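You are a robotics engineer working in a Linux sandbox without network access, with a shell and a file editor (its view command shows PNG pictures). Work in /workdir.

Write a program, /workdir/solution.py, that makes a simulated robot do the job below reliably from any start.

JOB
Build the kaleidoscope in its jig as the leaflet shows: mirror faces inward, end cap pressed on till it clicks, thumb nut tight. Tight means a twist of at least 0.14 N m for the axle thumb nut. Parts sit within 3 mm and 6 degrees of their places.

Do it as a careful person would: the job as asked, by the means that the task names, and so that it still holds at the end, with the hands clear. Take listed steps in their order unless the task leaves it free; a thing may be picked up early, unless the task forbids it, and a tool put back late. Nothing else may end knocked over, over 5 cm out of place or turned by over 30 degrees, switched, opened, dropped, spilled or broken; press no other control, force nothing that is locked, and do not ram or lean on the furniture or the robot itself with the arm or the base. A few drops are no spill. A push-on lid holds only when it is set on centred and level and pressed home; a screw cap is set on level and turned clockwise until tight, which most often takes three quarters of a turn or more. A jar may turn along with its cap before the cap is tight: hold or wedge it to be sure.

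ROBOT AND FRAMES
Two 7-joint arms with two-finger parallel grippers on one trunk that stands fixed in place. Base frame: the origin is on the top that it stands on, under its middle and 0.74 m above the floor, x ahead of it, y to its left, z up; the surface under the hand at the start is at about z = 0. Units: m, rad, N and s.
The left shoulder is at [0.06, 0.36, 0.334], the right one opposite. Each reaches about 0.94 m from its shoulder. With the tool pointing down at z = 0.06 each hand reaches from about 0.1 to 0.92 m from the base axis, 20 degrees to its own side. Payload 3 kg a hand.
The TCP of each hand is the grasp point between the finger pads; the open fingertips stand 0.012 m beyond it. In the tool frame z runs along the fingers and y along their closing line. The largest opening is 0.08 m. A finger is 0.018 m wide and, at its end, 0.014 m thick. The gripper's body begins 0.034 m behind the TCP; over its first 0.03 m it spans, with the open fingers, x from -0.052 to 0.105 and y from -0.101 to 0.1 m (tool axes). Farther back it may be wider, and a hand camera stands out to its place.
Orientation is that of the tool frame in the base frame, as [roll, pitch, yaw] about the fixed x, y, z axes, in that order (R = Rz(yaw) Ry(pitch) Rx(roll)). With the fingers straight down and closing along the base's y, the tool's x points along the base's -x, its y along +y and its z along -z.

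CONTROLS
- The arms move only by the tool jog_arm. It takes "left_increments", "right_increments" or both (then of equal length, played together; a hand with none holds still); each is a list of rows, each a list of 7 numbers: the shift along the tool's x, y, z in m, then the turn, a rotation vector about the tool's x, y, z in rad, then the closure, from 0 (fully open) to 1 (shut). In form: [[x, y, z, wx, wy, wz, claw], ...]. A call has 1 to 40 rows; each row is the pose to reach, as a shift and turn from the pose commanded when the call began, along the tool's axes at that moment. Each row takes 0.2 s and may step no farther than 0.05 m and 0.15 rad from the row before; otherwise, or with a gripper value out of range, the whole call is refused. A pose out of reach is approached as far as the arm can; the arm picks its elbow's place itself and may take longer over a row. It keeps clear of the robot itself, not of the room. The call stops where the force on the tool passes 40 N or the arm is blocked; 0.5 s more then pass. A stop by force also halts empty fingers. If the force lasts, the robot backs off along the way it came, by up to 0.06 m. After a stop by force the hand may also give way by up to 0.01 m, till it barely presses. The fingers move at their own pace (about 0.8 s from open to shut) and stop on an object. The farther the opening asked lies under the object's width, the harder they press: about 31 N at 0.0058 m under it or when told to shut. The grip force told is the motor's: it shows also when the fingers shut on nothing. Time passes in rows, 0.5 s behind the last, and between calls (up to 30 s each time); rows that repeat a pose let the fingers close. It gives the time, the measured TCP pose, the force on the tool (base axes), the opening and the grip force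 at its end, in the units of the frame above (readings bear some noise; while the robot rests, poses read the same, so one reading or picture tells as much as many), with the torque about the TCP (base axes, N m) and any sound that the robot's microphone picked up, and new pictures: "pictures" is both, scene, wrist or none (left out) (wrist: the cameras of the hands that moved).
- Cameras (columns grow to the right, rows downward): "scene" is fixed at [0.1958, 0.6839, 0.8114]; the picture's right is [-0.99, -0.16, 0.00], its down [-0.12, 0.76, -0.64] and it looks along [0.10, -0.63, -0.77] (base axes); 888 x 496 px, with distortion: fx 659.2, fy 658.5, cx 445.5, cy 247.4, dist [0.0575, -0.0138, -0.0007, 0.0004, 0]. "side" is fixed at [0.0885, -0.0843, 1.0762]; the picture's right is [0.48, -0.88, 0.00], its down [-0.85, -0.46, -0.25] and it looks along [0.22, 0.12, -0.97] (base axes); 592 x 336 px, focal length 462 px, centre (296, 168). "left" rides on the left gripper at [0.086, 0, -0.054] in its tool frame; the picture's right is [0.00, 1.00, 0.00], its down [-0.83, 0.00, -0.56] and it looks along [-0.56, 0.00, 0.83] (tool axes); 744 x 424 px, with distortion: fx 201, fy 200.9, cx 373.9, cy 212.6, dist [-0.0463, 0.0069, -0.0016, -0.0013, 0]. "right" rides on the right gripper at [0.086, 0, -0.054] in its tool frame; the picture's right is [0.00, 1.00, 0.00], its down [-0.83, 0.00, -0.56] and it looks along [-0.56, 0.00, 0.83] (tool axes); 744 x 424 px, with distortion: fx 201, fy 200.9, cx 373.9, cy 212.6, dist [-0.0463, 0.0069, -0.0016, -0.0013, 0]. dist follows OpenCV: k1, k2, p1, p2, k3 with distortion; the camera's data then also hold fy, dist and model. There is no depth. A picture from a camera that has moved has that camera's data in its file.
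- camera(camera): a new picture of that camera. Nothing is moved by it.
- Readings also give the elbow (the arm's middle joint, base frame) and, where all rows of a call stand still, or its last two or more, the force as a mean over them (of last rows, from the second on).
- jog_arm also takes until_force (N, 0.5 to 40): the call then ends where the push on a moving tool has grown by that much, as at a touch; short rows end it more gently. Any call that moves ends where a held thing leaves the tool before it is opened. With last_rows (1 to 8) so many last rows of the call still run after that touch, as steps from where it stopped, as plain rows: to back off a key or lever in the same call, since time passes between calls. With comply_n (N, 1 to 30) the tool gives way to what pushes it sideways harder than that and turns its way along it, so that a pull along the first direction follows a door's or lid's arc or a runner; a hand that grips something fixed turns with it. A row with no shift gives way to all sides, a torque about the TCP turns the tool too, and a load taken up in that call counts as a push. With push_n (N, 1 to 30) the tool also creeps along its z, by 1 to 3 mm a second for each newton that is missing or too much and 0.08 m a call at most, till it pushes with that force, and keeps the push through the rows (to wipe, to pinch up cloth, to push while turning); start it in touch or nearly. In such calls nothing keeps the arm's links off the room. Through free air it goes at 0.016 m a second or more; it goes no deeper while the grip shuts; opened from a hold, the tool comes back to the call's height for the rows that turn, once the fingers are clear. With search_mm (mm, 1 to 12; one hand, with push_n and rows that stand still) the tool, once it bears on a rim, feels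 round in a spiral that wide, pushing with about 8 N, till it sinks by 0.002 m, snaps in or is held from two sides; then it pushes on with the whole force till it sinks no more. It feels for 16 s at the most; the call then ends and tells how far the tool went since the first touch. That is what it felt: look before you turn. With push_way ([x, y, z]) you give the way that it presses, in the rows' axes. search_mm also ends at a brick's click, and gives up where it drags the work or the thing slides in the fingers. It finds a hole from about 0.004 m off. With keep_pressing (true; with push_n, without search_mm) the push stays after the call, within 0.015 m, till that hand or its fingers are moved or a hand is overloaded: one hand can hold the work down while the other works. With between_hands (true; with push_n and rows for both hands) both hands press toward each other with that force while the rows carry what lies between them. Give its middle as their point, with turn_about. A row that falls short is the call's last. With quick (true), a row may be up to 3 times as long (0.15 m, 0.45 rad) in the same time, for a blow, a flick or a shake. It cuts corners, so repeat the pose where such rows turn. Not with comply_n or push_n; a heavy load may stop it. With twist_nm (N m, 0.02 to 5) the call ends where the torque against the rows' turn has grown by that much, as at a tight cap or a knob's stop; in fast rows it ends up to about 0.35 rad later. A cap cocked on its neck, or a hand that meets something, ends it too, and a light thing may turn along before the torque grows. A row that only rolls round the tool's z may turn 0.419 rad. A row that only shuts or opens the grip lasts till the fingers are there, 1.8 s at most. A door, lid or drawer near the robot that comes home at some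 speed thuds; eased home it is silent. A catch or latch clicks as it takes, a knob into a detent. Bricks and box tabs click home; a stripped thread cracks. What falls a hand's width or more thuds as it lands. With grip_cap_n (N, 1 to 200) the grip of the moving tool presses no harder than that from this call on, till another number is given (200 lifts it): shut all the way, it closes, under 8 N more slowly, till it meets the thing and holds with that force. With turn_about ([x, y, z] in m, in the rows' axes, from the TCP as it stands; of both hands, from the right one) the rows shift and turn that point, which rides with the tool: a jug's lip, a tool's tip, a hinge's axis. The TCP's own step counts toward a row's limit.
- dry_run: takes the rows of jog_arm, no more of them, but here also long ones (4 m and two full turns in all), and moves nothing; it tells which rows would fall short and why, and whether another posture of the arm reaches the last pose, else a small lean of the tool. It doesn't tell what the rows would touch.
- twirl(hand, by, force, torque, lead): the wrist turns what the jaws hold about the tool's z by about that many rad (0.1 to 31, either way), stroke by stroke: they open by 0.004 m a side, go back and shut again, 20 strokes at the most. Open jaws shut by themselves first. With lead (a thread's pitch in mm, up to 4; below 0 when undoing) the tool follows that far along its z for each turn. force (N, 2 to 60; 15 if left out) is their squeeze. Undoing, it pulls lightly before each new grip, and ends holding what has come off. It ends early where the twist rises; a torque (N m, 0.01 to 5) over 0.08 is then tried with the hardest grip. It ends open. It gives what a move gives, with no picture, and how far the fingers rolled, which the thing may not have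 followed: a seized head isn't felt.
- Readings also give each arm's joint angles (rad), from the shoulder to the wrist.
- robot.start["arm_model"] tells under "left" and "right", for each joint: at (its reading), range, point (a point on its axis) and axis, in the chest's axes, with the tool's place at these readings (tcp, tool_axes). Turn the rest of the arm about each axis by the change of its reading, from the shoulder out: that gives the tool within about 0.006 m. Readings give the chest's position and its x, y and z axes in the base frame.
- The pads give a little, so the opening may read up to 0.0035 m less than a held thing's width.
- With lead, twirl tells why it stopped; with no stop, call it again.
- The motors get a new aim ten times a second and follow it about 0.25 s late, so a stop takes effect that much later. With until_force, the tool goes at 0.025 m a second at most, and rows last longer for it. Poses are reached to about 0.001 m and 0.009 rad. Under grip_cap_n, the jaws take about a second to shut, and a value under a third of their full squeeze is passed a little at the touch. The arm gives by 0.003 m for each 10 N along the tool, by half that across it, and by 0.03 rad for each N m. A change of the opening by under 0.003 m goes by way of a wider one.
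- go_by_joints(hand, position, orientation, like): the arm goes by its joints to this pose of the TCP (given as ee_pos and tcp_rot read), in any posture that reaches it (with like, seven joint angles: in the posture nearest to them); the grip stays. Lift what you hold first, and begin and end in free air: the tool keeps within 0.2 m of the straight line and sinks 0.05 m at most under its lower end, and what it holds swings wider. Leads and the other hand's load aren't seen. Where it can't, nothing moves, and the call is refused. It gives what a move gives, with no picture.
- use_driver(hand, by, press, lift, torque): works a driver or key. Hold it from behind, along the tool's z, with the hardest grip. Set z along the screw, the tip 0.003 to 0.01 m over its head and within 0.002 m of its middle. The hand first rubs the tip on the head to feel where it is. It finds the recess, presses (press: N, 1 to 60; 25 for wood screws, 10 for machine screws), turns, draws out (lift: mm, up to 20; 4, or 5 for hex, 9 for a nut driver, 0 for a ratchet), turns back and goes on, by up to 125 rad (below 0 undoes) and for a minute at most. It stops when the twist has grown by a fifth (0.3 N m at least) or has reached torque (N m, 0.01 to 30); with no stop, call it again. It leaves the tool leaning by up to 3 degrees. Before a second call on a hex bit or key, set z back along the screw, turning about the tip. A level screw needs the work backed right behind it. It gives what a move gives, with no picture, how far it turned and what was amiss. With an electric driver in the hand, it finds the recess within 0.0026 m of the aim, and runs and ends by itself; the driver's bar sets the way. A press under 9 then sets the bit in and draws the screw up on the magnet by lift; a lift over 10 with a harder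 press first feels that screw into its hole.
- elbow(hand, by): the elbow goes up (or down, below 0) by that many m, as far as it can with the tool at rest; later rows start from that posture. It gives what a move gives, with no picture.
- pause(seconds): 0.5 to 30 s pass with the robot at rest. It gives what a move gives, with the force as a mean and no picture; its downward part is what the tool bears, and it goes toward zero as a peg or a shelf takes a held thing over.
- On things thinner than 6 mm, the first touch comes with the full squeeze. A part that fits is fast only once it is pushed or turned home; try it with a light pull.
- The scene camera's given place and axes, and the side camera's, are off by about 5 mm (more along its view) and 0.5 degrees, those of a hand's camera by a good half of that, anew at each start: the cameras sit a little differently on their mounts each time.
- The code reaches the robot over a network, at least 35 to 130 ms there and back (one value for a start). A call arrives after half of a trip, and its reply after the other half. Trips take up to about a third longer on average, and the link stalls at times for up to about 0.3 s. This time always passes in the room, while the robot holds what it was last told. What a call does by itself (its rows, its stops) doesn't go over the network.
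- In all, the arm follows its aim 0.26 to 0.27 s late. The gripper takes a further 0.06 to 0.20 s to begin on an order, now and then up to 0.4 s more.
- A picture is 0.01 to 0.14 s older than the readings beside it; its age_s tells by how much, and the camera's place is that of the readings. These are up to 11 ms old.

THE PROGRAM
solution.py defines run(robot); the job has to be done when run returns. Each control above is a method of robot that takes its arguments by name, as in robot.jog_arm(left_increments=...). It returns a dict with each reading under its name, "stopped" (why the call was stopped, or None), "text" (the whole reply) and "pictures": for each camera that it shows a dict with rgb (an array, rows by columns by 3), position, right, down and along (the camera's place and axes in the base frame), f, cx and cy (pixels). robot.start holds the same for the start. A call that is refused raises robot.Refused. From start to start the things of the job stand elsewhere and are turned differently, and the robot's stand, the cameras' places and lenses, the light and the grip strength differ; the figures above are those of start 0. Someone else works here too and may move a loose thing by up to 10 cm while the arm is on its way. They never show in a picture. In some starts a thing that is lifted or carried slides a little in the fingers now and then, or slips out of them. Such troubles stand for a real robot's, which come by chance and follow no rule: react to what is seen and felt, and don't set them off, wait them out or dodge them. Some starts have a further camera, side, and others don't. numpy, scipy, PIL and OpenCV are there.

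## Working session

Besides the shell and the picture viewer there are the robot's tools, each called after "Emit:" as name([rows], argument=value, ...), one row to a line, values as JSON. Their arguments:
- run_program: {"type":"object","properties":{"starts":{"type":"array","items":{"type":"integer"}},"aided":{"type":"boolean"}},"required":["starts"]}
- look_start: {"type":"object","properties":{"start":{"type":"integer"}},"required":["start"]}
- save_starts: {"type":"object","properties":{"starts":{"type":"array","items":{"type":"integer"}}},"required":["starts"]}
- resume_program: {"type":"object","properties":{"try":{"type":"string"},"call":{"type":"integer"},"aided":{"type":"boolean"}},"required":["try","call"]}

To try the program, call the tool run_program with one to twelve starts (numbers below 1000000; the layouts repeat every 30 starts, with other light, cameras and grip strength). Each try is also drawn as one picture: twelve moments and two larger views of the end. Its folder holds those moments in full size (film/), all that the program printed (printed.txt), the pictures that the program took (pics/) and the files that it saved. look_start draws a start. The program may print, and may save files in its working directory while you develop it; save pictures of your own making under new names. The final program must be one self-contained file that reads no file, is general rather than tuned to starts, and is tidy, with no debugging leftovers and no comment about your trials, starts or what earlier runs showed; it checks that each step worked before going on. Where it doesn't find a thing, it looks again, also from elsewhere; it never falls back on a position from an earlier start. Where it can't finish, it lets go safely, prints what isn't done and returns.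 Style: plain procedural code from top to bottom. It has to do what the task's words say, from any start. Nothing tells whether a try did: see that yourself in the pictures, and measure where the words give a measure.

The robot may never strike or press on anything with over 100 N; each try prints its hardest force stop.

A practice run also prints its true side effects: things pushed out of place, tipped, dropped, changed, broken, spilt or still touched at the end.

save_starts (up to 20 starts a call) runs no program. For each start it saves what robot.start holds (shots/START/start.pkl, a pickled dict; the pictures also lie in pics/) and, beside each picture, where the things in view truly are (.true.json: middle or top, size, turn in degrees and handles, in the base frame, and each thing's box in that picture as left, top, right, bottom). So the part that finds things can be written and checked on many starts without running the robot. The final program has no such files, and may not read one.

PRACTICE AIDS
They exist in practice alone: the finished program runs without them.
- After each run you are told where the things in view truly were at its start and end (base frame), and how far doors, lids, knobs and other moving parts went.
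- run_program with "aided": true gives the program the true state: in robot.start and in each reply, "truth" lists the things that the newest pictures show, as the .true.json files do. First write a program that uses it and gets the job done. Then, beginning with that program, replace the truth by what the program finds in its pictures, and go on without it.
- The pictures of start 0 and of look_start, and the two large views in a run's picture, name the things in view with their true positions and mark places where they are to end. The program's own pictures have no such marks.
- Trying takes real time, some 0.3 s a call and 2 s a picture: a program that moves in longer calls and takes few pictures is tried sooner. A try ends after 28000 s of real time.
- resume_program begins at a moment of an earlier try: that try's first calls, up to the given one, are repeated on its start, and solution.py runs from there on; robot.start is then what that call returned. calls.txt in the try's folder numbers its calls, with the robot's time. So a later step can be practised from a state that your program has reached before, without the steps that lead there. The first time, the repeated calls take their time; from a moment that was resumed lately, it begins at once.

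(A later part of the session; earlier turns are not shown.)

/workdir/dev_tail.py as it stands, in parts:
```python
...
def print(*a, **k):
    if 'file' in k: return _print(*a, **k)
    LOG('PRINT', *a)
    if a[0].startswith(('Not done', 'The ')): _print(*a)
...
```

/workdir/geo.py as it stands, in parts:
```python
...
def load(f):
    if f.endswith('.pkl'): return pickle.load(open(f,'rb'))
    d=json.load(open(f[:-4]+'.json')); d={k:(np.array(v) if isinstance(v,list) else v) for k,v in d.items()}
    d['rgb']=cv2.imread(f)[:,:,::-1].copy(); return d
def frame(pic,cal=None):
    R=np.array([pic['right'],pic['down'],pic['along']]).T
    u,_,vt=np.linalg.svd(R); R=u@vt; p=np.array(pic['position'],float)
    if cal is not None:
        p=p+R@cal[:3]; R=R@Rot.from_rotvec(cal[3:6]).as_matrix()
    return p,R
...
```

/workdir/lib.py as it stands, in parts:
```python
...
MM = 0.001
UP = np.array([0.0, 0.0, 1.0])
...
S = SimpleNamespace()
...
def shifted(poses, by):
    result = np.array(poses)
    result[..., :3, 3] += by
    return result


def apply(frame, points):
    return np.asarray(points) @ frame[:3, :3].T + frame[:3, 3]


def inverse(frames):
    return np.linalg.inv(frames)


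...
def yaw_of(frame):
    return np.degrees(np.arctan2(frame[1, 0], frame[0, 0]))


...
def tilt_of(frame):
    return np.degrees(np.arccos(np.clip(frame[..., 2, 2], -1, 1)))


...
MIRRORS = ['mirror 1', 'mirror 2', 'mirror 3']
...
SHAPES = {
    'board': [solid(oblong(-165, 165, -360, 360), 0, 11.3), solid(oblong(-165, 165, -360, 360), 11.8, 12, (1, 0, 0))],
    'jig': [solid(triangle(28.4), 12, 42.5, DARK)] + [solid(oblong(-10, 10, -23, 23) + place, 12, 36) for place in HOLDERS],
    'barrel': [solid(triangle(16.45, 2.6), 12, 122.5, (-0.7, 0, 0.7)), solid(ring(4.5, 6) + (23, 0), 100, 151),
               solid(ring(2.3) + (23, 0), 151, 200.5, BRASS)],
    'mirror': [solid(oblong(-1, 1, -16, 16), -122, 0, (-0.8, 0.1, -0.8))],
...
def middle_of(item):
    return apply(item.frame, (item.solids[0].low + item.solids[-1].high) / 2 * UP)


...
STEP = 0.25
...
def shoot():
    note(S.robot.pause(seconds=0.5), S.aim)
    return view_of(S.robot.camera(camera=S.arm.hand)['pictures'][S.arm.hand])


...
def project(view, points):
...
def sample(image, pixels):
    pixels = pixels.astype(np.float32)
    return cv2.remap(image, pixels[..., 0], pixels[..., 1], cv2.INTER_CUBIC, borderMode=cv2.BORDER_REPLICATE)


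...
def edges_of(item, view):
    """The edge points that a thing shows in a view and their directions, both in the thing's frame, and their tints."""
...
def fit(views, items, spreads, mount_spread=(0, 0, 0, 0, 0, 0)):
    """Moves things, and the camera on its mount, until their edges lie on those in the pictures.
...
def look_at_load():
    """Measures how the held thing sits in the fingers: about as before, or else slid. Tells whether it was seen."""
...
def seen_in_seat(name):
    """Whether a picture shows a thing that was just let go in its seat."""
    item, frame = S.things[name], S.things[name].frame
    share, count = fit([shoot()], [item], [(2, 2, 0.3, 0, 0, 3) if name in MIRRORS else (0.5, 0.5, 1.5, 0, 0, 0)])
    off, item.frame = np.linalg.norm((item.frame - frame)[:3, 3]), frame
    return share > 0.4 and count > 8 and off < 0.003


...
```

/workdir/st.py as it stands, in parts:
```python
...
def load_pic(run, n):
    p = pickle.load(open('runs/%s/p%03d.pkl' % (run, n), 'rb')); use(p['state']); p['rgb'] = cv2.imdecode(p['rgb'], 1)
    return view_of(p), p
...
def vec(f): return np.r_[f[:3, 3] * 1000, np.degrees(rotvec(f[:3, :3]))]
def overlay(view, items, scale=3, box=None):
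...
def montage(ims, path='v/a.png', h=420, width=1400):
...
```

```bash
cd /workdir && cat > m2.py <<'E'
from st import *
import sys
from multiprocessing import Pool
D=pickle.load(open('m1.pkl','rb'))
def one(o):
    run,n,step,k,kind,t=o
    v,p=load_pic(run,n)
    lib.shoot=lambda: v
    shares=[]; f0=lib.fit
    def f(*a):
        r=f0(*a); shares.append(r[0]); return r
    lib.fit=f
    ok=look_at_load(); lib.fit=f0
    F=S.held.frame; e=(middle_of(S.held)-t['centre'])*1000@F[:3,:3]
    yaw=(yaw_of(F)-90-t['yaw']+90)%180-90
    return [*e,yaw,tilt_of(F),t['tilt'],max(shares),len(shares)]
def bench(tag,show=True):
    with Pool(2) as P: R=np.array(P.map(one,D))
    for st in MIRRORS:
        m=np.array([o[2]==st for o in D]); r=R[m]
        print(tag,st,m.sum(),'mean',r[:,:4].mean(0),'sd',r[:,:4].std(0),'tilt err %.2f'%np.sqrt(np.mean((r[:,4]-r[:,5])**2)),'share %.2f min %.2f'%(r[:,6].mean(),r[:,6].min()),'bad',(np.abs(r[:,0])>1.5).sum())
    if show:
        for o,r in zip(D,R):
            if abs(r[0])>1.5 or abs(r[2])>1.5 or abs(r[3])>5: print('  ',o[:4],r)
    return R
if __name__=='__main__':
    pickle.dump(bench('now',len(sys.argv)>1),open('m2.pkl','wb'))
E
time python m2.py 1
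```

```text
now mirror 1 63 mean [-0.24  0.17  0.06 -0.18] sd [0.47 0.32 0.79 0.35] tilt err 0.46 share 0.96 min 0.89 bad 0
now mirror 2 92 mean [-0.25  0.1  -0.75 -0.03] sd [0.78 0.39 4.33 1.62] tilt err 0.67 share 0.94 min 0.73 bad 7
now mirror 3 91 mean [ 1.85 -0.28  0.02  0.9 ] sd [2.43 0.57 2.34 2.88] tilt err 1.95 share 0.80 min 0.54 bad 39
   ('040_start41', 24, 'mirror 3', 1) [ 2.53 -0.62  0.32  0.27  0.42  0.    0.83  3.  ]
   ('040_start45', 24, 'mirror 3', 2) [-2.02 -0.3  -0.5   0.94  0.51  0.    0.86  3.  ]
   ('040_start45', 25, 'mirror 3', 3) [ 2.91 -0.22 -0.05  1.54  3.84  1.    0.69  3.  ]
   ('040_start48', 21, 'mirror 3', 1) [ 3.06 -0.2  -0.3   2.33  3.6   0.    0.62  3.  ]
   ('040_start56', 20, 'mirror 3', 1) [ 3.83 -0.95  1.12 -0.61  1.16  0.    0.8   3.  ]
   ('040_start58', 22, 'mirror 3', 3) [ 2.28 -0.75 -0.23  0.4   3.24  1.    0.76  3.  ]
   ('040_start60', 21, 'mirror 3', 1) [ 4.47 -0.17  0.57  0.5   5.55  0.    0.62  3.  ]
   ('040_start62', 20, 'mirror 3', 0) [ 1.61  0.54  1.24 -0.03  0.79  1.    0.87  3.  ]
   ('040_start62', 22, 'mirror 3', 2) [2.16 0.18 0.67 0.22 2.76 1.   0.85 3.  ]
   ('040_start66', 25, 'mirror 3', 1) [ 2.48 -0.25  0.37 -0.66  2.54  0.    0.75  3.  ]
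   ('040_start69', 22, 'mirror 3', 2) [ 3.44 -0.04  0.8   0.37  4.1   0.    0.68  3.  ]
   ('040_start70', 16, 'mirror 2', 2) [-1.78  0.3  -0.16 -0.97  1.64  1.    0.77  3.  ]
   ('040_start70', 22, 'mirror 3', 2) [ 1.91 -0.03 -0.01  1.21  2.25  1.    0.71  3.  ]
   ('040_start70', 23, 'mirror 3', 3) [ 6.43 -0.77  0.09  1.62  3.1   3.    0.73  3.  ]
   ('040_start70', 24, 'mirror 3', 4) [ 7.39 -1.91  0.35 10.83  4.34  4.    0.75  3.  ]
   ('040_start70', 29, 'mirror 3', 9) [ 3.54 -0.48 -0.09  1.39  4.52  0.    0.6   3.  ]
   ('040_start72', 28, 'mirror 3', 8) [ 2.02 -0.27 -0.44  1.11  3.24  0.    0.77  3.  ]
   ('043_start10', 21, 'mirror 1', 0) [ 1.13  0.02  2.75 -0.1   0.53  1.    0.9   3.  ]
   ('043_start10', 22, 'mirror 1', 1) [ 0.39  0.08  2.28 -0.1   0.61  0.    0.93  3.  ]
   ('043_start10', 23, 'mirror 1', 2) [ 0.51 -0.31  1.87  0.12  0.51  1.    0.92  3.  ]
   ('043_start10', 24, 'mirror 1', 3) [ 0.79  0.48  1.55 -0.65  0.66  0.    0.92  3.  ]
   ('043_start13', 66, 'mirror 2', 0) [ -1.09   0.17 -15.93   6.31   0.5    1.     0.74   3.  ]
   ('043_start13', 67, 'mirror 2', 1) [ -0.38  -0.17 -16.08   6.65   0.75   1.     0.87   3.  ]
   ('043_start13', 68, 'mirror 2', 2) [ -0.88   0.67 -16.35   5.98   0.13   0.     0.73   3.  ]
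   ('043_start13', 69, 'mirror 2', 3) [  0.14   1.13 -17.     6.19   0.13   0.     0.87   3.  ]
   ('043_start13', 70, 'mirror 2', 4) [  1.17   0.16 -25.19   6.14   4.52   0.     0.77   3.  ]
   ('050_start100', 10, 'mirror 1', 1) [-0.42  0.17  1.82 -0.35  0.41  0.    0.98  1.  ]
   ('050_start102', 16, 'mirror 2', 2) [-2.56 -0.13 -0.47  0.22  1.98  1.    0.9   3.  ]
   ('050_start102', 18, 'mirror 2', 4) [-1.67 -0.06  0.1   0.21  1.04  1.    0.98  1.  ]
   ('050_start102', 24, 'mirror 3', 2) [ 3.58 -0.18 -0.29  0.27  3.86  0.    0.69  3.  ]
   ('050_start103', 15, 'mirror 2', 1) [-2.27 -0.42 -0.87  0.64  1.4   0.    0.94  3.  ]
   ('050_start103', 20, 'mirror 2', 6) [ 3.45  1.43  0.05 -0.26  0.36  1.    0.87  3.  ]
   ('050_start103', 24, 'mirror 3', 0) [ 2.25 -1.01  0.67  0.47  0.16  2.    0.74  3.  ]
   ('050_start103', 25, 'mirror 3', 1) [ 6.34 -1.41  0.92  0.38  3.42  2.    0.56  3.  ]
   ('050_start104', 16, 'mirror 2', 2) [-2.06  0.22  0.12  0.18  1.8   0.    0.86  3.  ]
   ('050_start104', 23, 'mirror 3', 1) [ 4.09 -0.84  0.43 -0.43  1.71  1.    0.64  3.  ]
   ('050_start104', 24, 'mirror 3', 2) [ 8.31 -1.16  0.56  0.11  6.24  1.    0.66  3.  ]
   ('050_start104', 25, 'mirror 3', 3) [ 7.49 -1.41 -0.03 -0.39  4.32  4.    0.65  3.  ]
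   ('050_start104', 26, 'mirror 3', 4) [ 6.21 -1.11 -0.1  -0.52  2.94  6.    0.66  3.  ]
   ('050_start104', 27, 'mirror 3', 5) [ 2.99 -0.3  -0.26  0.18  1.11  6.    0.66  3.  ]
   ('050_start104', 28, 'mirror 3', 6) [ 1.66 -0.28 -0.27 -0.44  0.4   6.    0.66  3.  ]
   ('050_start104', 29, 'mirror 3', 7) [  2.55  -0.67 -10.63  -0.97   0.09   6.     0.54   3.  ]
   ('050_start106', 14, 'mirror 2', 0) [-1.66 -0.4   7.24  0.49  2.77  2.    0.78  3.  ]
   ('050_start106', 20, 'mirror 3', 1) [ 3.62 -1.05  1.2  -1.43  1.03  1.    0.8   3.  ]
   ('050_start107', 20, 'mirror 3', 0) [ 3.62 -0.54  4.42  0.27  0.48  1.    0.69  3.  ]
   ('050_start107', 21, 'mirror 3', 1) [ 4.95 -0.73  0.91  0.13  2.32  1.    0.74  3.  ]
   ('050_start107', 22, 'mirror 3', 2) [ 6.14 -1.03  0.87  0.37  5.06  1.    0.74  3.  ]
   ('050_start107', 23, 'mirror 3', 3) [ 8.12 -1.74  0.35 11.99  5.48  2.    0.79  3.  ]
   ('050_start107', 24, 'mirror 3', 4) [ 3.64 -0.33  1.21 12.91  2.71  4.    0.86  3.  ]
   ('050_start107', 25, 'mirror 3', 5) [ 2.71 -0.23  0.82 13.21  0.9   2.    0.89  3.  ]
   ('050_start107', 26, 'mirror 3', 6) [ 2.02  0.18  1.23 12.22  0.67  1.    0.86  3.  ]
   ('050_start109', 21, 'mirror 3', 1) [ 3.67 -0.8   1.06  1.91  0.64  0.    0.82  3.  ]
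   ('050_start110', 24, 'mirror 3', 2) [ 1.53 -0.84 -0.67  0.23  2.5   0.    0.91  3.  ]
   ('050_start111', 21, 'mirror 3', 0) [ 4.78 -0.83  0.66 -0.36  0.93  2.    0.75  3.  ]
   ('050_start111', 22, 'mirror 3', 1) [ 6.59 -1.5  -6.99 -1.14  0.2   2.    0.58  3.  ]
   ('050_start111', 23, 'mirror 3', 2) [  9.98  -1.95 -16.89  -2.33   0.61   2.     0.56   3.  ]
real	0m26.096s
user	0m51.412s
sys	0m0.179s
```

```bash
cd /workdir && cat > m3.py <<'E'
from m2 import *
def mk(tint,gate,inside=6):
    lib.SHAPES['mirror'][0].tint=tint
    def contrasts(view, pixels, normals, tints, reach):
        offsets = np.arange(-reach / STEP - 2, reach / STEP + 3) * STEP
        lines = pixels[:, None] + offsets[:, None] * normals[:, None]
        colours = sum(sample(view.image, lines + shift * normals[:, None, ::-1] * (1, -1)) for shift in (-1, 0, 1)) / 3
        colours = colours * S.arm.balance
        falls = colours[:, :-4] - colours[:, 4:]
        light = colours[:, len(offsets) // 2 - 8:len(offsets) // 2 + 9].mean((1, 2))
        tinted = (falls * tints[:, None]).sum(2)
        tinted -= 0.12 * np.maximum(maximum_filter1d(-tinted, 25), 0)
        if gate:
            c=np.roll(colours,inside,1)[:,2:-2]
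            tinted=tinted*np.clip(((c[...,1]-c[...,0])/(c[...,1]+10)-gate[0])/gate[1],0,1)
        return np.maximum(tinted,0) / (light[:, None] + 25)
    lib.contrasts=contrasts
if __name__=='__main__':
  for tint,gate in (((-1.2,1.0,0),None),((-0.8,0.1,-0.8),(0.1,.15)),((-1.2,0.5,-0.3),(0.1,.15))):
    mk(tint,gate); print(tint,gate); bench('',False)
E
time python m3.py
```

```text
(-1.2, 1.0, 0) None
 mirror 1 63 mean [ 0.17  0.16 -1.07 -0.04] sd [0.65 0.31 1.47 0.35] tilt err 1.27 share 0.82 min 0.71 bad 1
 mirror 2 92 mean [-0.58  0.09 -0.78  0.54] sd [1.   0.36 3.86 2.93] tilt err 0.49 share 0.91 min 0.71 bad 18
 mirror 3 91 mean [-0.05  0.06  0.02  0.25] sd [0.73 0.37 1.92 1.75] tilt err 0.77 share 0.88 min 0.57 bad 4
(-0.8, 0.1, -0.8) (0.1, 0.15)
 mirror 1 63 mean [-0.45  0.09 -0.16 -0.12] sd [0.48 0.32 0.79 0.34] tilt err 0.42 share 0.94 min 0.87 bad 2
 mirror 2 92 mean [-0.33  0.1  -0.63  0.05] sd [0.66 0.36 3.95 1.64] tilt err 0.44 share 0.96 min 0.69 bad 6
 mirror 3 91 mean [ 0.42 -0.01  0.08  0.64] sd [0.81 0.38 1.96 2.23] tilt err 1.28 share 0.84 min 0.54 bad 11
(-1.2, 0.5, -0.3) (0.1, 0.15)
 mirror 1 63 mean [-0.47  0.08 -0.41 -0.15] sd [0.64 0.32 1.4  0.38] tilt err 0.50 share 0.90 min 0.80 bad 4
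 mirror 2 92 mean [-0.44  0.08 -0.63 -0.09] sd [0.79 0.35 3.58 1.51] tilt err 0.50 share 0.96 min 0.68 bad 8
 mirror 3 91 mean [0.21 0.02 0.09 0.46] sd [0.75 0.37 1.84 1.91] tilt err 0.79 share 0.88 min 0.52 bad 5
real	1m13.704s
user	2m25.593s
sys	0m0.337s
```

```bash
cd /workdir && cat > m4.py <<'E'
from m3 import *
mk((-1.2,0.5,-0.3),(0.1,.15))
R=bench('',False)
bad=[(o,r) for o,r in zip(D,R) if (abs(r[0])>1.3 or abs(r[2])>2 or abs(r[3])>4 or abs(r[4]-r[5])>1.4) and o[0]!='043_start13']
ims=[]
for o,r in bad:
    print(o[:4],r)
    v,p=load_pic(*o[:2]); lib.shoot=lambda: v; look_at_load()
    pts=edges_of(S.held,v)[0]; px=project(v,apply(S.held.frame,pts))
    lo=px.min(0)-12; hi=px.max(0)+14; s=4
    im=overlay(v,[],s,(*lo,*hi))
    fit([v],[S.held],[np.full(6,.01)]); pull=S.dbg[4]
    for (x,y),q in zip(px,pull): cv2.circle(im,(int((x+.5)*s)-int(lo[0]*s),int((y+.5)*s)-int(lo[1]*s)),1,(0,255,255) if q>.3 else (255,0,255),-1)
    cv2.putText(im,'%s %d'%(o[0][:3]+o[0][9:],o[1]),(5,20),0,.7,(255,255,255),2)
    ims.append(im)
montage(ims[::2][:16],h=560,width=2400)
E
time python m4.py
```

```text
 mirror 1 63 mean [-0.47  0.08 -0.41 -0.15] sd [0.64 0.32 1.4  0.38] tilt err 0.50 share 0.90 min 0.80 bad 4
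 mirror 2 92 mean [-0.44  0.08 -0.63 -0.09] sd [0.79 0.35 3.58 1.51] tilt err 0.50 share 0.96 min 0.68 bad 8
 mirror 3 91 mean [0.21 0.02 0.09 0.46] sd [0.75 0.37 1.84 1.91] tilt err 0.79 share 0.88 min 0.52 bad 5
('040_start62', 20, 'mirror 3', 0) [ 1.56  0.55  0.91 -0.02  0.93  1.    0.95  3.  ]
('040_start66', 9, 'mirror 1', 0) [-1.58 -0.19 -3.62 -0.77  0.4   1.    0.85  3.  ]
('040_start66', 19, 'mirror 2', 1) [-1.52  0.09 -0.44 -1.2   0.39  0.    0.97  1.  ]
('040_start70', 16, 'mirror 2', 2) [-1.59  0.37 -0.2  -0.98  1.28  1.    0.96  3.  ]
('040_start70', 29, 'mirror 3', 9) [ 0.96 -0.17 -0.08  1.3   1.83  0.    0.89  3.  ]
('040_start72', 28, 'mirror 3', 8) [ 0.88 -0.24 -0.33  1.14  1.51  0.    0.82  3.  ]
('043_start10', 22, 'mirror 1', 1) [ 0.38 -0.15  2.09 -0.26  0.21  0.    0.83  3.  ]
('050_start102', 16, 'mirror 2', 2) [-2.43 -0.09 -0.58  0.1   1.35  1.    0.96  3.  ]
('050_start102', 18, 'mirror 2', 4) [-1.78 -0.05  0.01  0.3   0.95  1.    0.98  1.  ]
('050_start102', 24, 'mirror 3', 2) [ 1.59 -0.02 -0.28 -0.08  1.8   0.    0.89  3.  ]
('050_start103', 9, 'mirror 1', 0) [-1.99  0.12 -6.7  -0.38  1.38  1.    0.88  3.  ]
('050_start103', 10, 'mirror 1', 1) [-2.86 -0.25 -5.92 -0.44  0.24  0.    0.9   3.  ]
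('050_start103', 15, 'mirror 2', 1) [-2.64 -0.31 -0.98  0.72  1.26  0.    0.95  3.  ]
('050_start103', 17, 'mirror 2', 3) [-1.4  -0.28 -0.6   0.07  0.53  0.    0.96  3.  ]
('050_start104', 16, 'mirror 2', 2) [-1.93  0.24  0.07  0.14  1.42  0.    0.97  1.  ]
('050_start104', 29, 'mirror 3', 7) [-0.59 -0.03 -2.49 -0.51  7.15  6.    0.74  3.  ]
('050_start106', 14, 'mirror 2', 0) [-1.65 -0.4   6.81  0.51  2.73  2.    0.79  3.  ]
('050_start107', 21, 'mirror 3', 1) [-1.36  0.25  0.02 -1.97  0.36  1.    0.85  3.  ]
('050_start107', 25, 'mirror 3', 5) [ 2.09 -0.09  0.78 11.8   1.18  2.    0.91  3.  ]
('050_start107', 26, 'mirror 3', 6) [ 1.5   0.28  1.18 11.37  0.84  1.    0.92  3.  ]
('050_start109', 21, 'mirror 3', 1) [ 2.33 -0.51  0.71  1.91  1.38  0.    0.9   3.  ]
('050_start110', 10, 'mirror 1', 1) [-2.14 -0.09 -0.29  0.32  1.33  0.    0.91  3.  ]
('050_start111', 22, 'mirror 3', 1) [-1.38 -0.51 -4.08 -0.06  3.22  2.    0.7   3.  ]
('050_start111', 23, 'mirror 3', 2) [  2.16  -1.05 -16.04  -1.39   4.04   2.     0.52   3.  ]
('050_start112', 21, 'mirror 3', 1) [ 0.02  0.09  0.56 -0.48  2.19  0.    0.93  3.  ]
('050_start112', 23, 'mirror 3', 3) [-0.34 -0.02  0.8  -1.35  1.86  0.    0.86  3.  ]
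('050_start112', 24, 'mirror 3', 4) [ 1.36  0.24  1.28 -1.2   0.29  0.    0.91  3.  ]
('050_start112', 25, 'mirror 3', 5) [-0.63  0.35  0.3  -1.13  2.04  0.    0.93  3.  ]
('050_start112', 27, 'mirror 3', 7) [-0.87 -0.09  1.21 -1.27  2.44  0.    0.92  3.  ]
real	0m27.271s
user	0m51.542s
sys	0m0.623s
```

View /workdir/v/a.png

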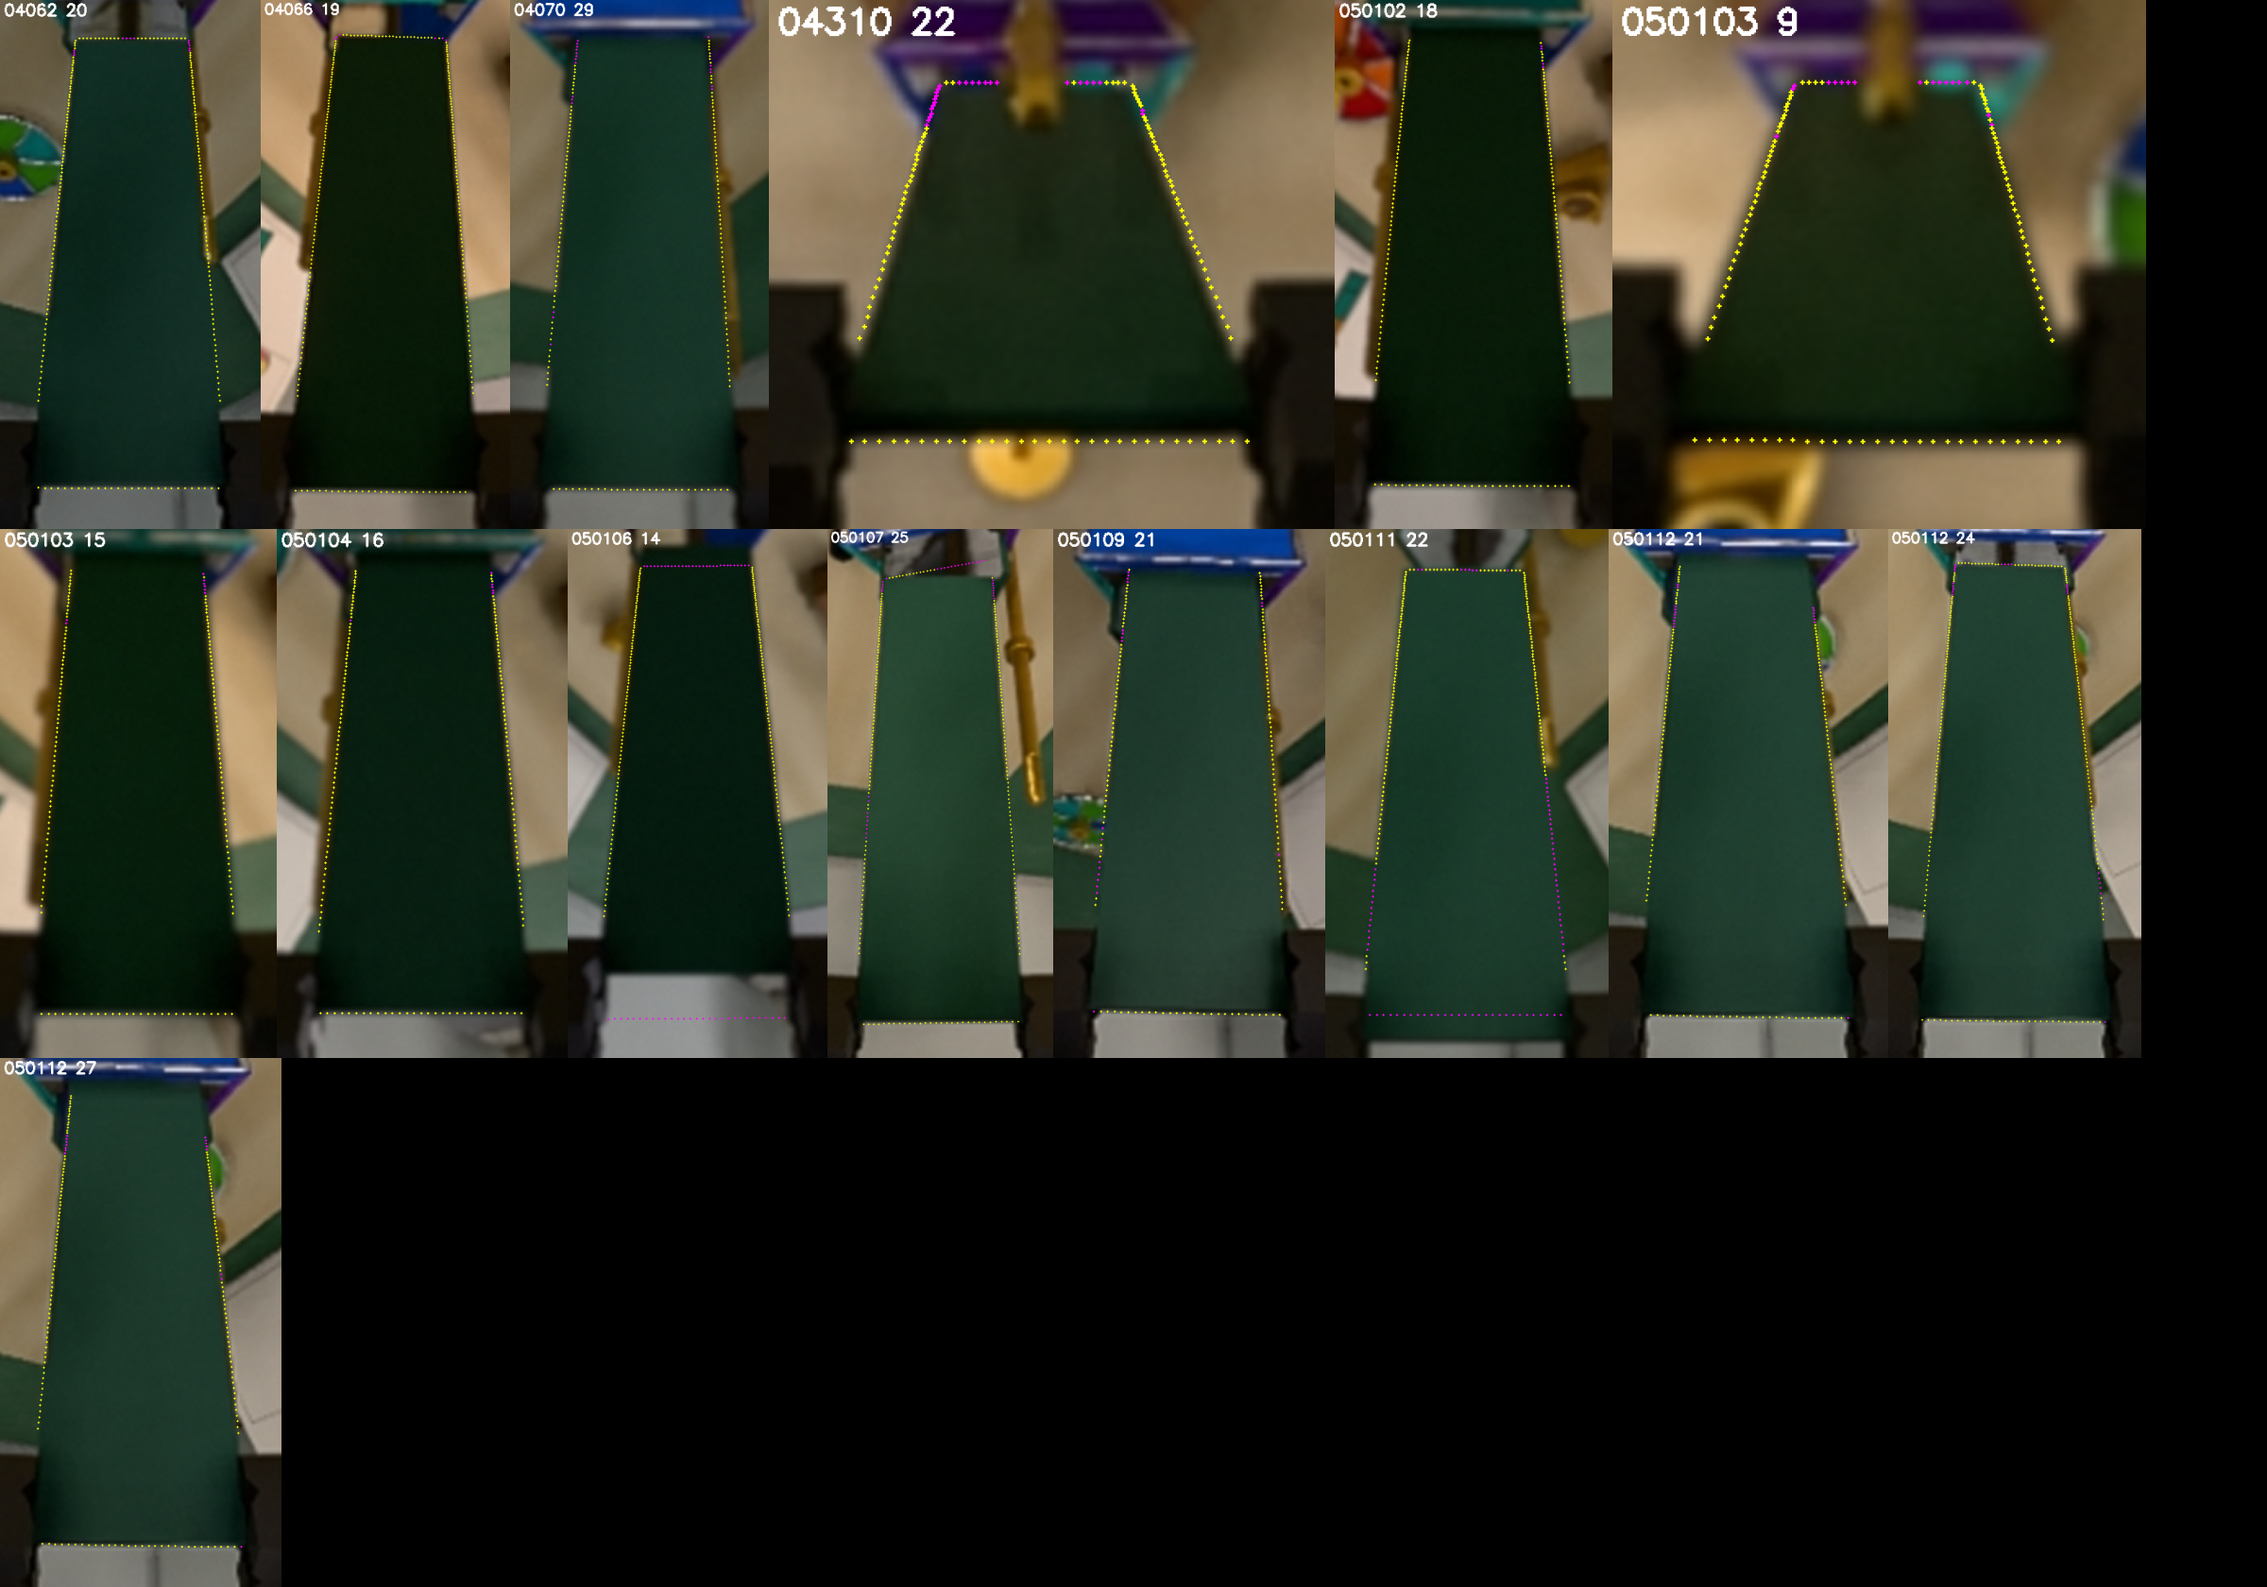

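```bash
cd /workdir && cat > t5.py <<'E'
import re,glob,numpy as np
for f in sorted(glob.glob('runs/0[345]*/log.txt')):
    txt=open(f).read()
    if 'line_up 0.111' not in txt: continue
    out=[]
    for sec in txt.split('=== STEP ')[1:]:
        if not sec.startswith('mirror'): continue
        o=[]
        for m in re.finditer(r"jog[RL] t\S+ \[([^\]]*)\] \[[^\]]*\] w[\d.]+ F \[([^\]]*)\] \S+ \{'until_force': 5\}([^\n]*)",sec):
            F=np.array([float(x) for x in m.group(2).split(',')])
            o.append('%.0f%s(%.0f,%.0f)'%(float(m.group(1).split()[2]),'' if 'STOP' in m.group(3) else '!',np.hypot(*F[:2]),F[2]))
        s=re.findall(r'> seen_in_seat.*?fit \w*\s?mirror ([\d.]+) (\d+) moved \[([^\]]*)\]',sec,re.S)
        out.append(' '.join(o)+' '+' '.join('%s/%.1f'%(a,float(c.split()[0])) for a,b,c in s))
    print(f[5:-8].replace('_start',' '),' | '.join(out))
E
python t5.py
```

```text
030 0  0.72/0.1 |  0.69/0.4 |  
031 0  0.66/-0.1
032 1  0.81/0.1 |  0.80/-0.1 |  0.75/-0.3
032 10  0.60/0.1 |  0.76/-1.2 |  
032 11  0.90/-0.3 |  0.71/0.2 |  0.77/-0.4
032 12  0.89/-0.2 |  0.73/0.5 |  0.69/0.4
032 13  0.95/-0.6 |  0.69/-0.1 |  0.42/0.1
032 2  0.88/-0.4 |  0.69/0.3 |  0.81/0.6
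032 3  0.93/0.1 |  0.69/-0.1 |  0.58/-0.5
032 4  1.00/0.4 |  0.96/0.2 |  0.80/-0.6
032 5  1.00/0.2 |  0.79/0.1 |  0.73/-0.1
032 6  0.86/0.1 |  0.69/0.1 |  0.76/0.3
032 7  0.80/0.2 |  0.67/-0.1 |  0.71/0.6
035 15  
040 33 138(0,0) 1.00/-0.1 | 148(0,2) 0.98/3.1 | 148(1,0) 0.55/-0.2
040 41 139(1,1) 0.90/-0.1 | 148(1,1) 0.59/1.6 | 147(1,2) 0.66/0.3
040 45 138(0,-0) 1.00/1.3 | 148(1,1) 0.70/0.2 | 148(1,2) 0.47/-0.7
040 48 137(2,2) 1.00/0.6 | 148(1,0) 0.94/2.6 | 148(1,1) 0.68/3.1
040 56 137(1,2) 1.00/1.5 | 149(1,1) 0.71/0.7 | 149(1,0) 0.46/-0.4
040 58 138(1,1) 1.00/1.0 | 148(1,2) 0.60/0.0 | 149(0,1) 0.55/1.6
040 60 138(1,1) 1.00/0.3 | 148(0,1) 0.85/2.6 | 148(0,1) 0.77/-0.1
040 62 138(0,1) 0.96/-0.5 | 148(2,2) 0.85/1.9 | 148(1,1) 0.57/1.5
040 66 138(1,1) 1.00/0.7 | 148(1,1) 0.72/0.6 | 148(1,0) 0.67/0.8
040 69 138(1,0) 0.96/-0.3 | 148(1,3) 0.94/2.3 | 149(1,1) 0.50/0.5
040 70 138(1,1) 0.95/0.3 | 148(1,-0) 0.80/2.6 | 148(1,1) 0.39/0.1
040 72 138(1,1) 1.00/0.6 | 148(1,-0) 0.90/1.0 | 148(2,1) 0.63/-0.6
043 0 130(1,-0) 0.99/0.6 | 130(1,1) 0.90/2.1 |  
043 10 143(1,-0) 0.99/1.4 |   | 203(2,3) 0.92/-0.5
043 12 137(1,1) 0.97/0.5 | 148(1,0) 0.97/1.9 | 130(1,1) 0.95/-0.1
043 13   | 228(1,0) 228(0,-0)  | 177(1,2) 177(0,1) 177(1,3) 
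043 2   | 139(1,1) 0.73/1.2 | 143(1,-1) 143(0,-0) 0.96/0.5
043 4   |   | 131(1,-0) 0.98/1.1
043 5   |   | 204(0,-1) 0.86/-0.2
043 6   | 131(0,-1) 1.00/-0.6 |  
043 7   | 131(0,1) 1.00/-1.3 |  
043 8 136(1,1) 0.99/1.3 |   |  
050 100 140(0,1) 1.00/0.9 | 148(3,9) 0.97/2.6 | 148(1,1) 0.91/3.9
050 101 139(1,2) 1.00/1.4 | 149(1,0) 0.88/2.0 | 148(0,1) 0.92/0.8
050 102 137(0,2) 0.96/1.0 | 147(1,1) 0.84/2.4 | 148(1,1) 0.37/1.6
050 103 138(1,1) 1.00/-0.3 | 148(0,0) 0.70/1.4 | 148(1,1) 0.60/-0.5
050 104 138(0,1) 0.99/0.6 | 148(1,1) 0.85/2.3 | 129(2,2) 0.84/0.8
050 106 137(1,1) 0.93/0.2 | 148(1,1) 0.84/2.4 | 149(2,1) 0.51/-0.5
050 107 138(1,0) 0.93/0.2 | 148(0,0) 0.66/1.3 | 158(0,-0) 0.47/-1.0
050 108 137(1,2) 0.96/0.2 | 148(1,1) 0.91/1.9 | 148(1,1) 0.73/3.0
050 109 138(1,1) 1.00/0.7 | 148(1,-1) 0.72/0.2 | 148(0,2) 0.64/0.2
050 110 138(1,2) 0.94/1.1 | 148(1,1) 0.73/2.0 | 148(0,2) 0.85/1.4
050 111 141(0,2) 1.00/1.1 | 149(1,2) 0.71/1.1 | 132(1,1) 0.84/1.7
050 112 138(1,0) 0.99/0.6 | 148(1,4) 0.80/3.2 | 149(0,2) 0.76/2.5
```

```bash
cd /workdir && cat > m5.py <<'E'
from st import *
import re,glob
out=[]
for f in sorted(glob.glob('runs/0[45]*/log.txt')):
    run=f[5:-8]
    for sec in open(f).read().split('=== STEP ')[1:]:
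        if not sec.startswith('mirror'): continue
        for m in re.finditer(r'> seen_in_seat (mirror \d).*?PIC (\d+)',sec,re.S): out.append((run,int(m.group(2)),m.group(1)))
pickle.dump(out,open('m5.pkl','wb')); print(len(out))
ims=[]
for run,n,name in out:
    if run in ('050_start107','050_start100','050_start102','040_start48','040_start70','050_start112'):
        v,p=load_pic(run,n); it=S.things[name]
        c=project(v,it.frame[None,:3,3])[0]
        im=overlay(v,[it],4,(c[0]-55,max(c[1]-50,0),c[0]+55,c[1]+50))
        cv2.putText(im,'%s %s'%(run[:3]+run[9:],name),(5,20),0,.7,(255,255,255),2); ims.append(im)
montage(ims,h=360,width=2400)
E
python m5.py
```

```text
86
```

View /workdir/v/a.png

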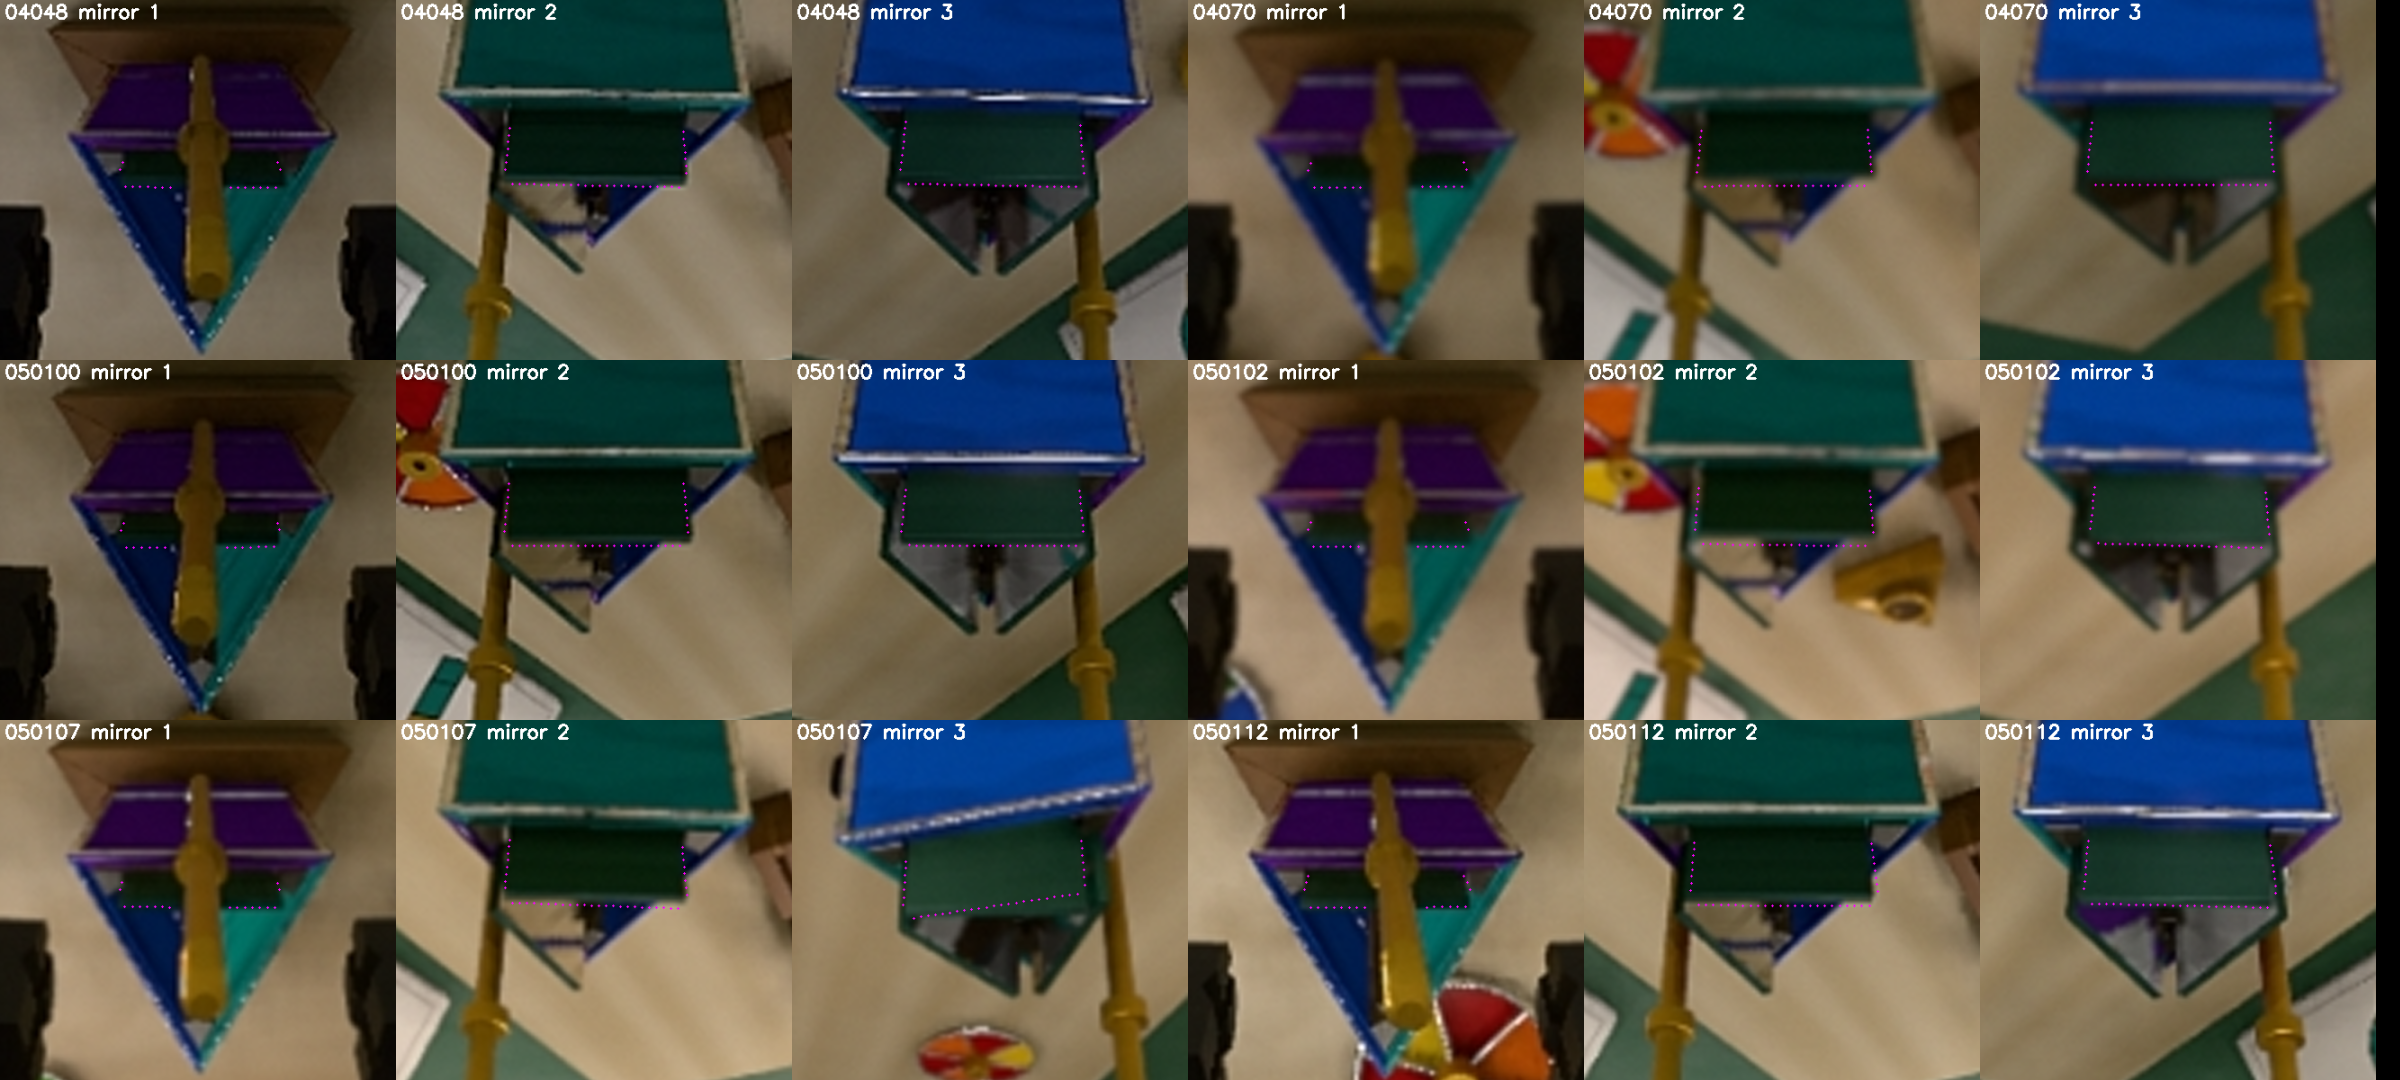

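```bash
cd /workdir && cat > m6.py <<'E'
from st import *
from multiprocessing import Pool
from itertools import groupby
D=pickle.load(open('m1.pkl','rb'))
G=[list(g) for k,g in groupby(D,key=lambda o:(o[0],o[2])) if not k[0].startswith('043')]
def seq(g):
    out=[]; grip=None
    for run,n,step,k,kind,t in g:
        v,p=load_pic(run,n)
        if t['foot_top_z'][0]<.118: continue
        if grip is not None: S.grip=grip; S.held.frame=S.tool@grip
        before=S.held.frame
        lib.shoot=lambda: v
        shares=[]; f0=lib.fit
        def f(*a):
            r=f0(*a); shares.append(r[0]); return r
        lib.fit=f
        ok=lib.look_at_load(); lib.fit=f0; grip=S.grip
        F=S.held.frame; e=(middle_of(S.held)-t['centre'])*1000@F[:3,:3]
        yaw=(yaw_of(F)-90-t['yaw']+90)%180-90
        out.append(((run,n,step),np.array([*e,yaw,tilt_of(F),t['tilt'],max(shares),len(shares)]),vec(inverse(before)@F),F))
    return out
def bench(tag,show=True):
    with Pool(2) as P: O=sum(P.map(seq,G),[])
    R=np.array([o[1] for o in O])
    for st in MIRRORS:
        m=np.array([o[0][2]==st for o in O]); r=R[m]
        print(tag,st,m.sum(),'mean',r[:,:4].mean(0),'sd',r[:,:4].std(0),'tilt err %.2f'%np.sqrt(np.mean((r[:,4]-r[:,5])**2)),'share %.2f min %.2f'%(r[:,6].mean(),r[:,6].min()),'bad',(np.abs(r[:,0])>1.3).sum())
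    if show:
        for o in O:
            r=o[1]
            if abs(r[0])>1.3 or abs(r[2])>1.5 or abs(r[3])>2 or np.abs(o[2]).max()>2: print('  ',o[0],r,o[2])
    return O
def mk(mode,gate=(0.1,.15),inside=6,tint=(-0.8,0.1,-0.8)):
    lib.SHAPES['mirror'][0].tint=tint
    def contrasts(view, pixels, normals, tints, reach):
        offsets = np.arange(-reach / STEP - 2, reach / STEP + 3) * STEP
        lines = pixels[:, None] + offsets[:, None] * normals[:, None]
        colours = sum(sample(view.image, lines + shift * normals[:, None, ::-1] * (1, -1)) for shift in (-1, 0, 1)) / 3
        colours = colours * S.arm.balance
        falls = colours[:, :-4] - colours[:, 4:]
        light = colours[:, len(offsets) // 2 - 8:len(offsets) // 2 + 9].mean((1, 2))
        tinted = (falls * tints[:, None]).sum(2)
        tinted -= 0.12 * np.maximum(maximum_filter1d(-tinted, 25), 0)
        if mode=='two':
            tinted=np.maximum(tinted,falls@(-1,1,0))
        if mode=='abs':
            change = np.abs(falls).mean(2)
            tinted = 1.6*(change - 0.2 * maximum_filter1d(change, 25))
        c=np.roll(colours,inside,1)[:,2:-2]
        tinted=tinted*np.clip(((c[...,1]-c[...,0])/(c[...,1]+10)-gate[0])/gate[1],0,1)
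        return np.maximum(tinted,0) / (light[:, None] + 25)
    lib.contrasts=contrasts
def look(guesses):
    def look_at_load():
        view, item = lib.shoot(), S.held
        before, found = item.frame, []
        for slide,spread, handicap in guesses:
            item.frame = shifted(before,-slide*MM*UP)
            found.append((lib.fit([view], [item], [spread])[0] - handicap, item.frame))
            if found[-1][0] > 0.96: break
        share, item.frame = max(found, key=lambda found: found[0])
        S.grip = inverse(S.tool) @ item.frame
        return True
    lib.look_at_load=look_at_load
near=(0.7,0.7,0.6,0.4,1.5,0.7); far=(1,0.7,1.5,0.4,3.5,0.7)
if __name__=='__main__':
    look([(0,near,0),(0,far,.03),(3.5,far,.03),(7,far,.04)])
    for mode in ('plain','two','abs'):
        mk(mode); bench(mode,False)
E
time python m6.py
```

```text
plain mirror 1 32 mean [-0.56  0.08 -0.67 -0.09] sd [0.46 0.31 1.   0.31] tilt err 0.43 share 0.94 min 0.88 bad 1
plain mirror 2 54 mean [-0.02  0.07  0.22 -0.08] sd [0.52 0.36 0.46 0.7 ] tilt err 0.36 share 0.98 min 0.95 bad 3
plain mirror 3 65 mean [0.11 0.07 0.34 0.05] sd [0.51 0.36 0.36 1.05] tilt err 0.42 share 0.84 min 0.54 bad 0
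two mirror 1 32 mean [-0.56  0.08 -0.66 -0.09] sd [0.46 0.31 1.   0.31] tilt err 0.43 share 0.94 min 0.87 bad 1
two mirror 2 54 mean [-0.01  0.07  0.22 -0.08] sd [0.5  0.36 0.45 0.69] tilt err 0.36 share 0.98 min 0.95 bad 3
two mirror 3 65 mean [ 0.38  0.11  0.44 -0.14] sd [0.45 0.35 0.37 0.52] tilt err 0.41 share 0.92 min 0.82 bad 2
abs mirror 1 32 mean [-0.53  0.09 -0.8  -0.23] sd [0.44 0.31 1.12 0.31] tilt err 0.46 share 0.95 min 0.89 bad 1
abs mirror 2 54 mean [0.16 0.07 0.28 0.44] sd [0.59 0.36 0.46 0.68] tilt err 0.38 share 0.97 min 0.92 bad 2
abs mirror 3 65 mean [ 0.47  0.1   0.49 -0.28] sd [0.44 0.36 0.38 0.62] tilt err 0.39 share 0.94 min 0.84 bad 3
real	0m54.893s
user	1m48.153s
sys	0m0.417s
```

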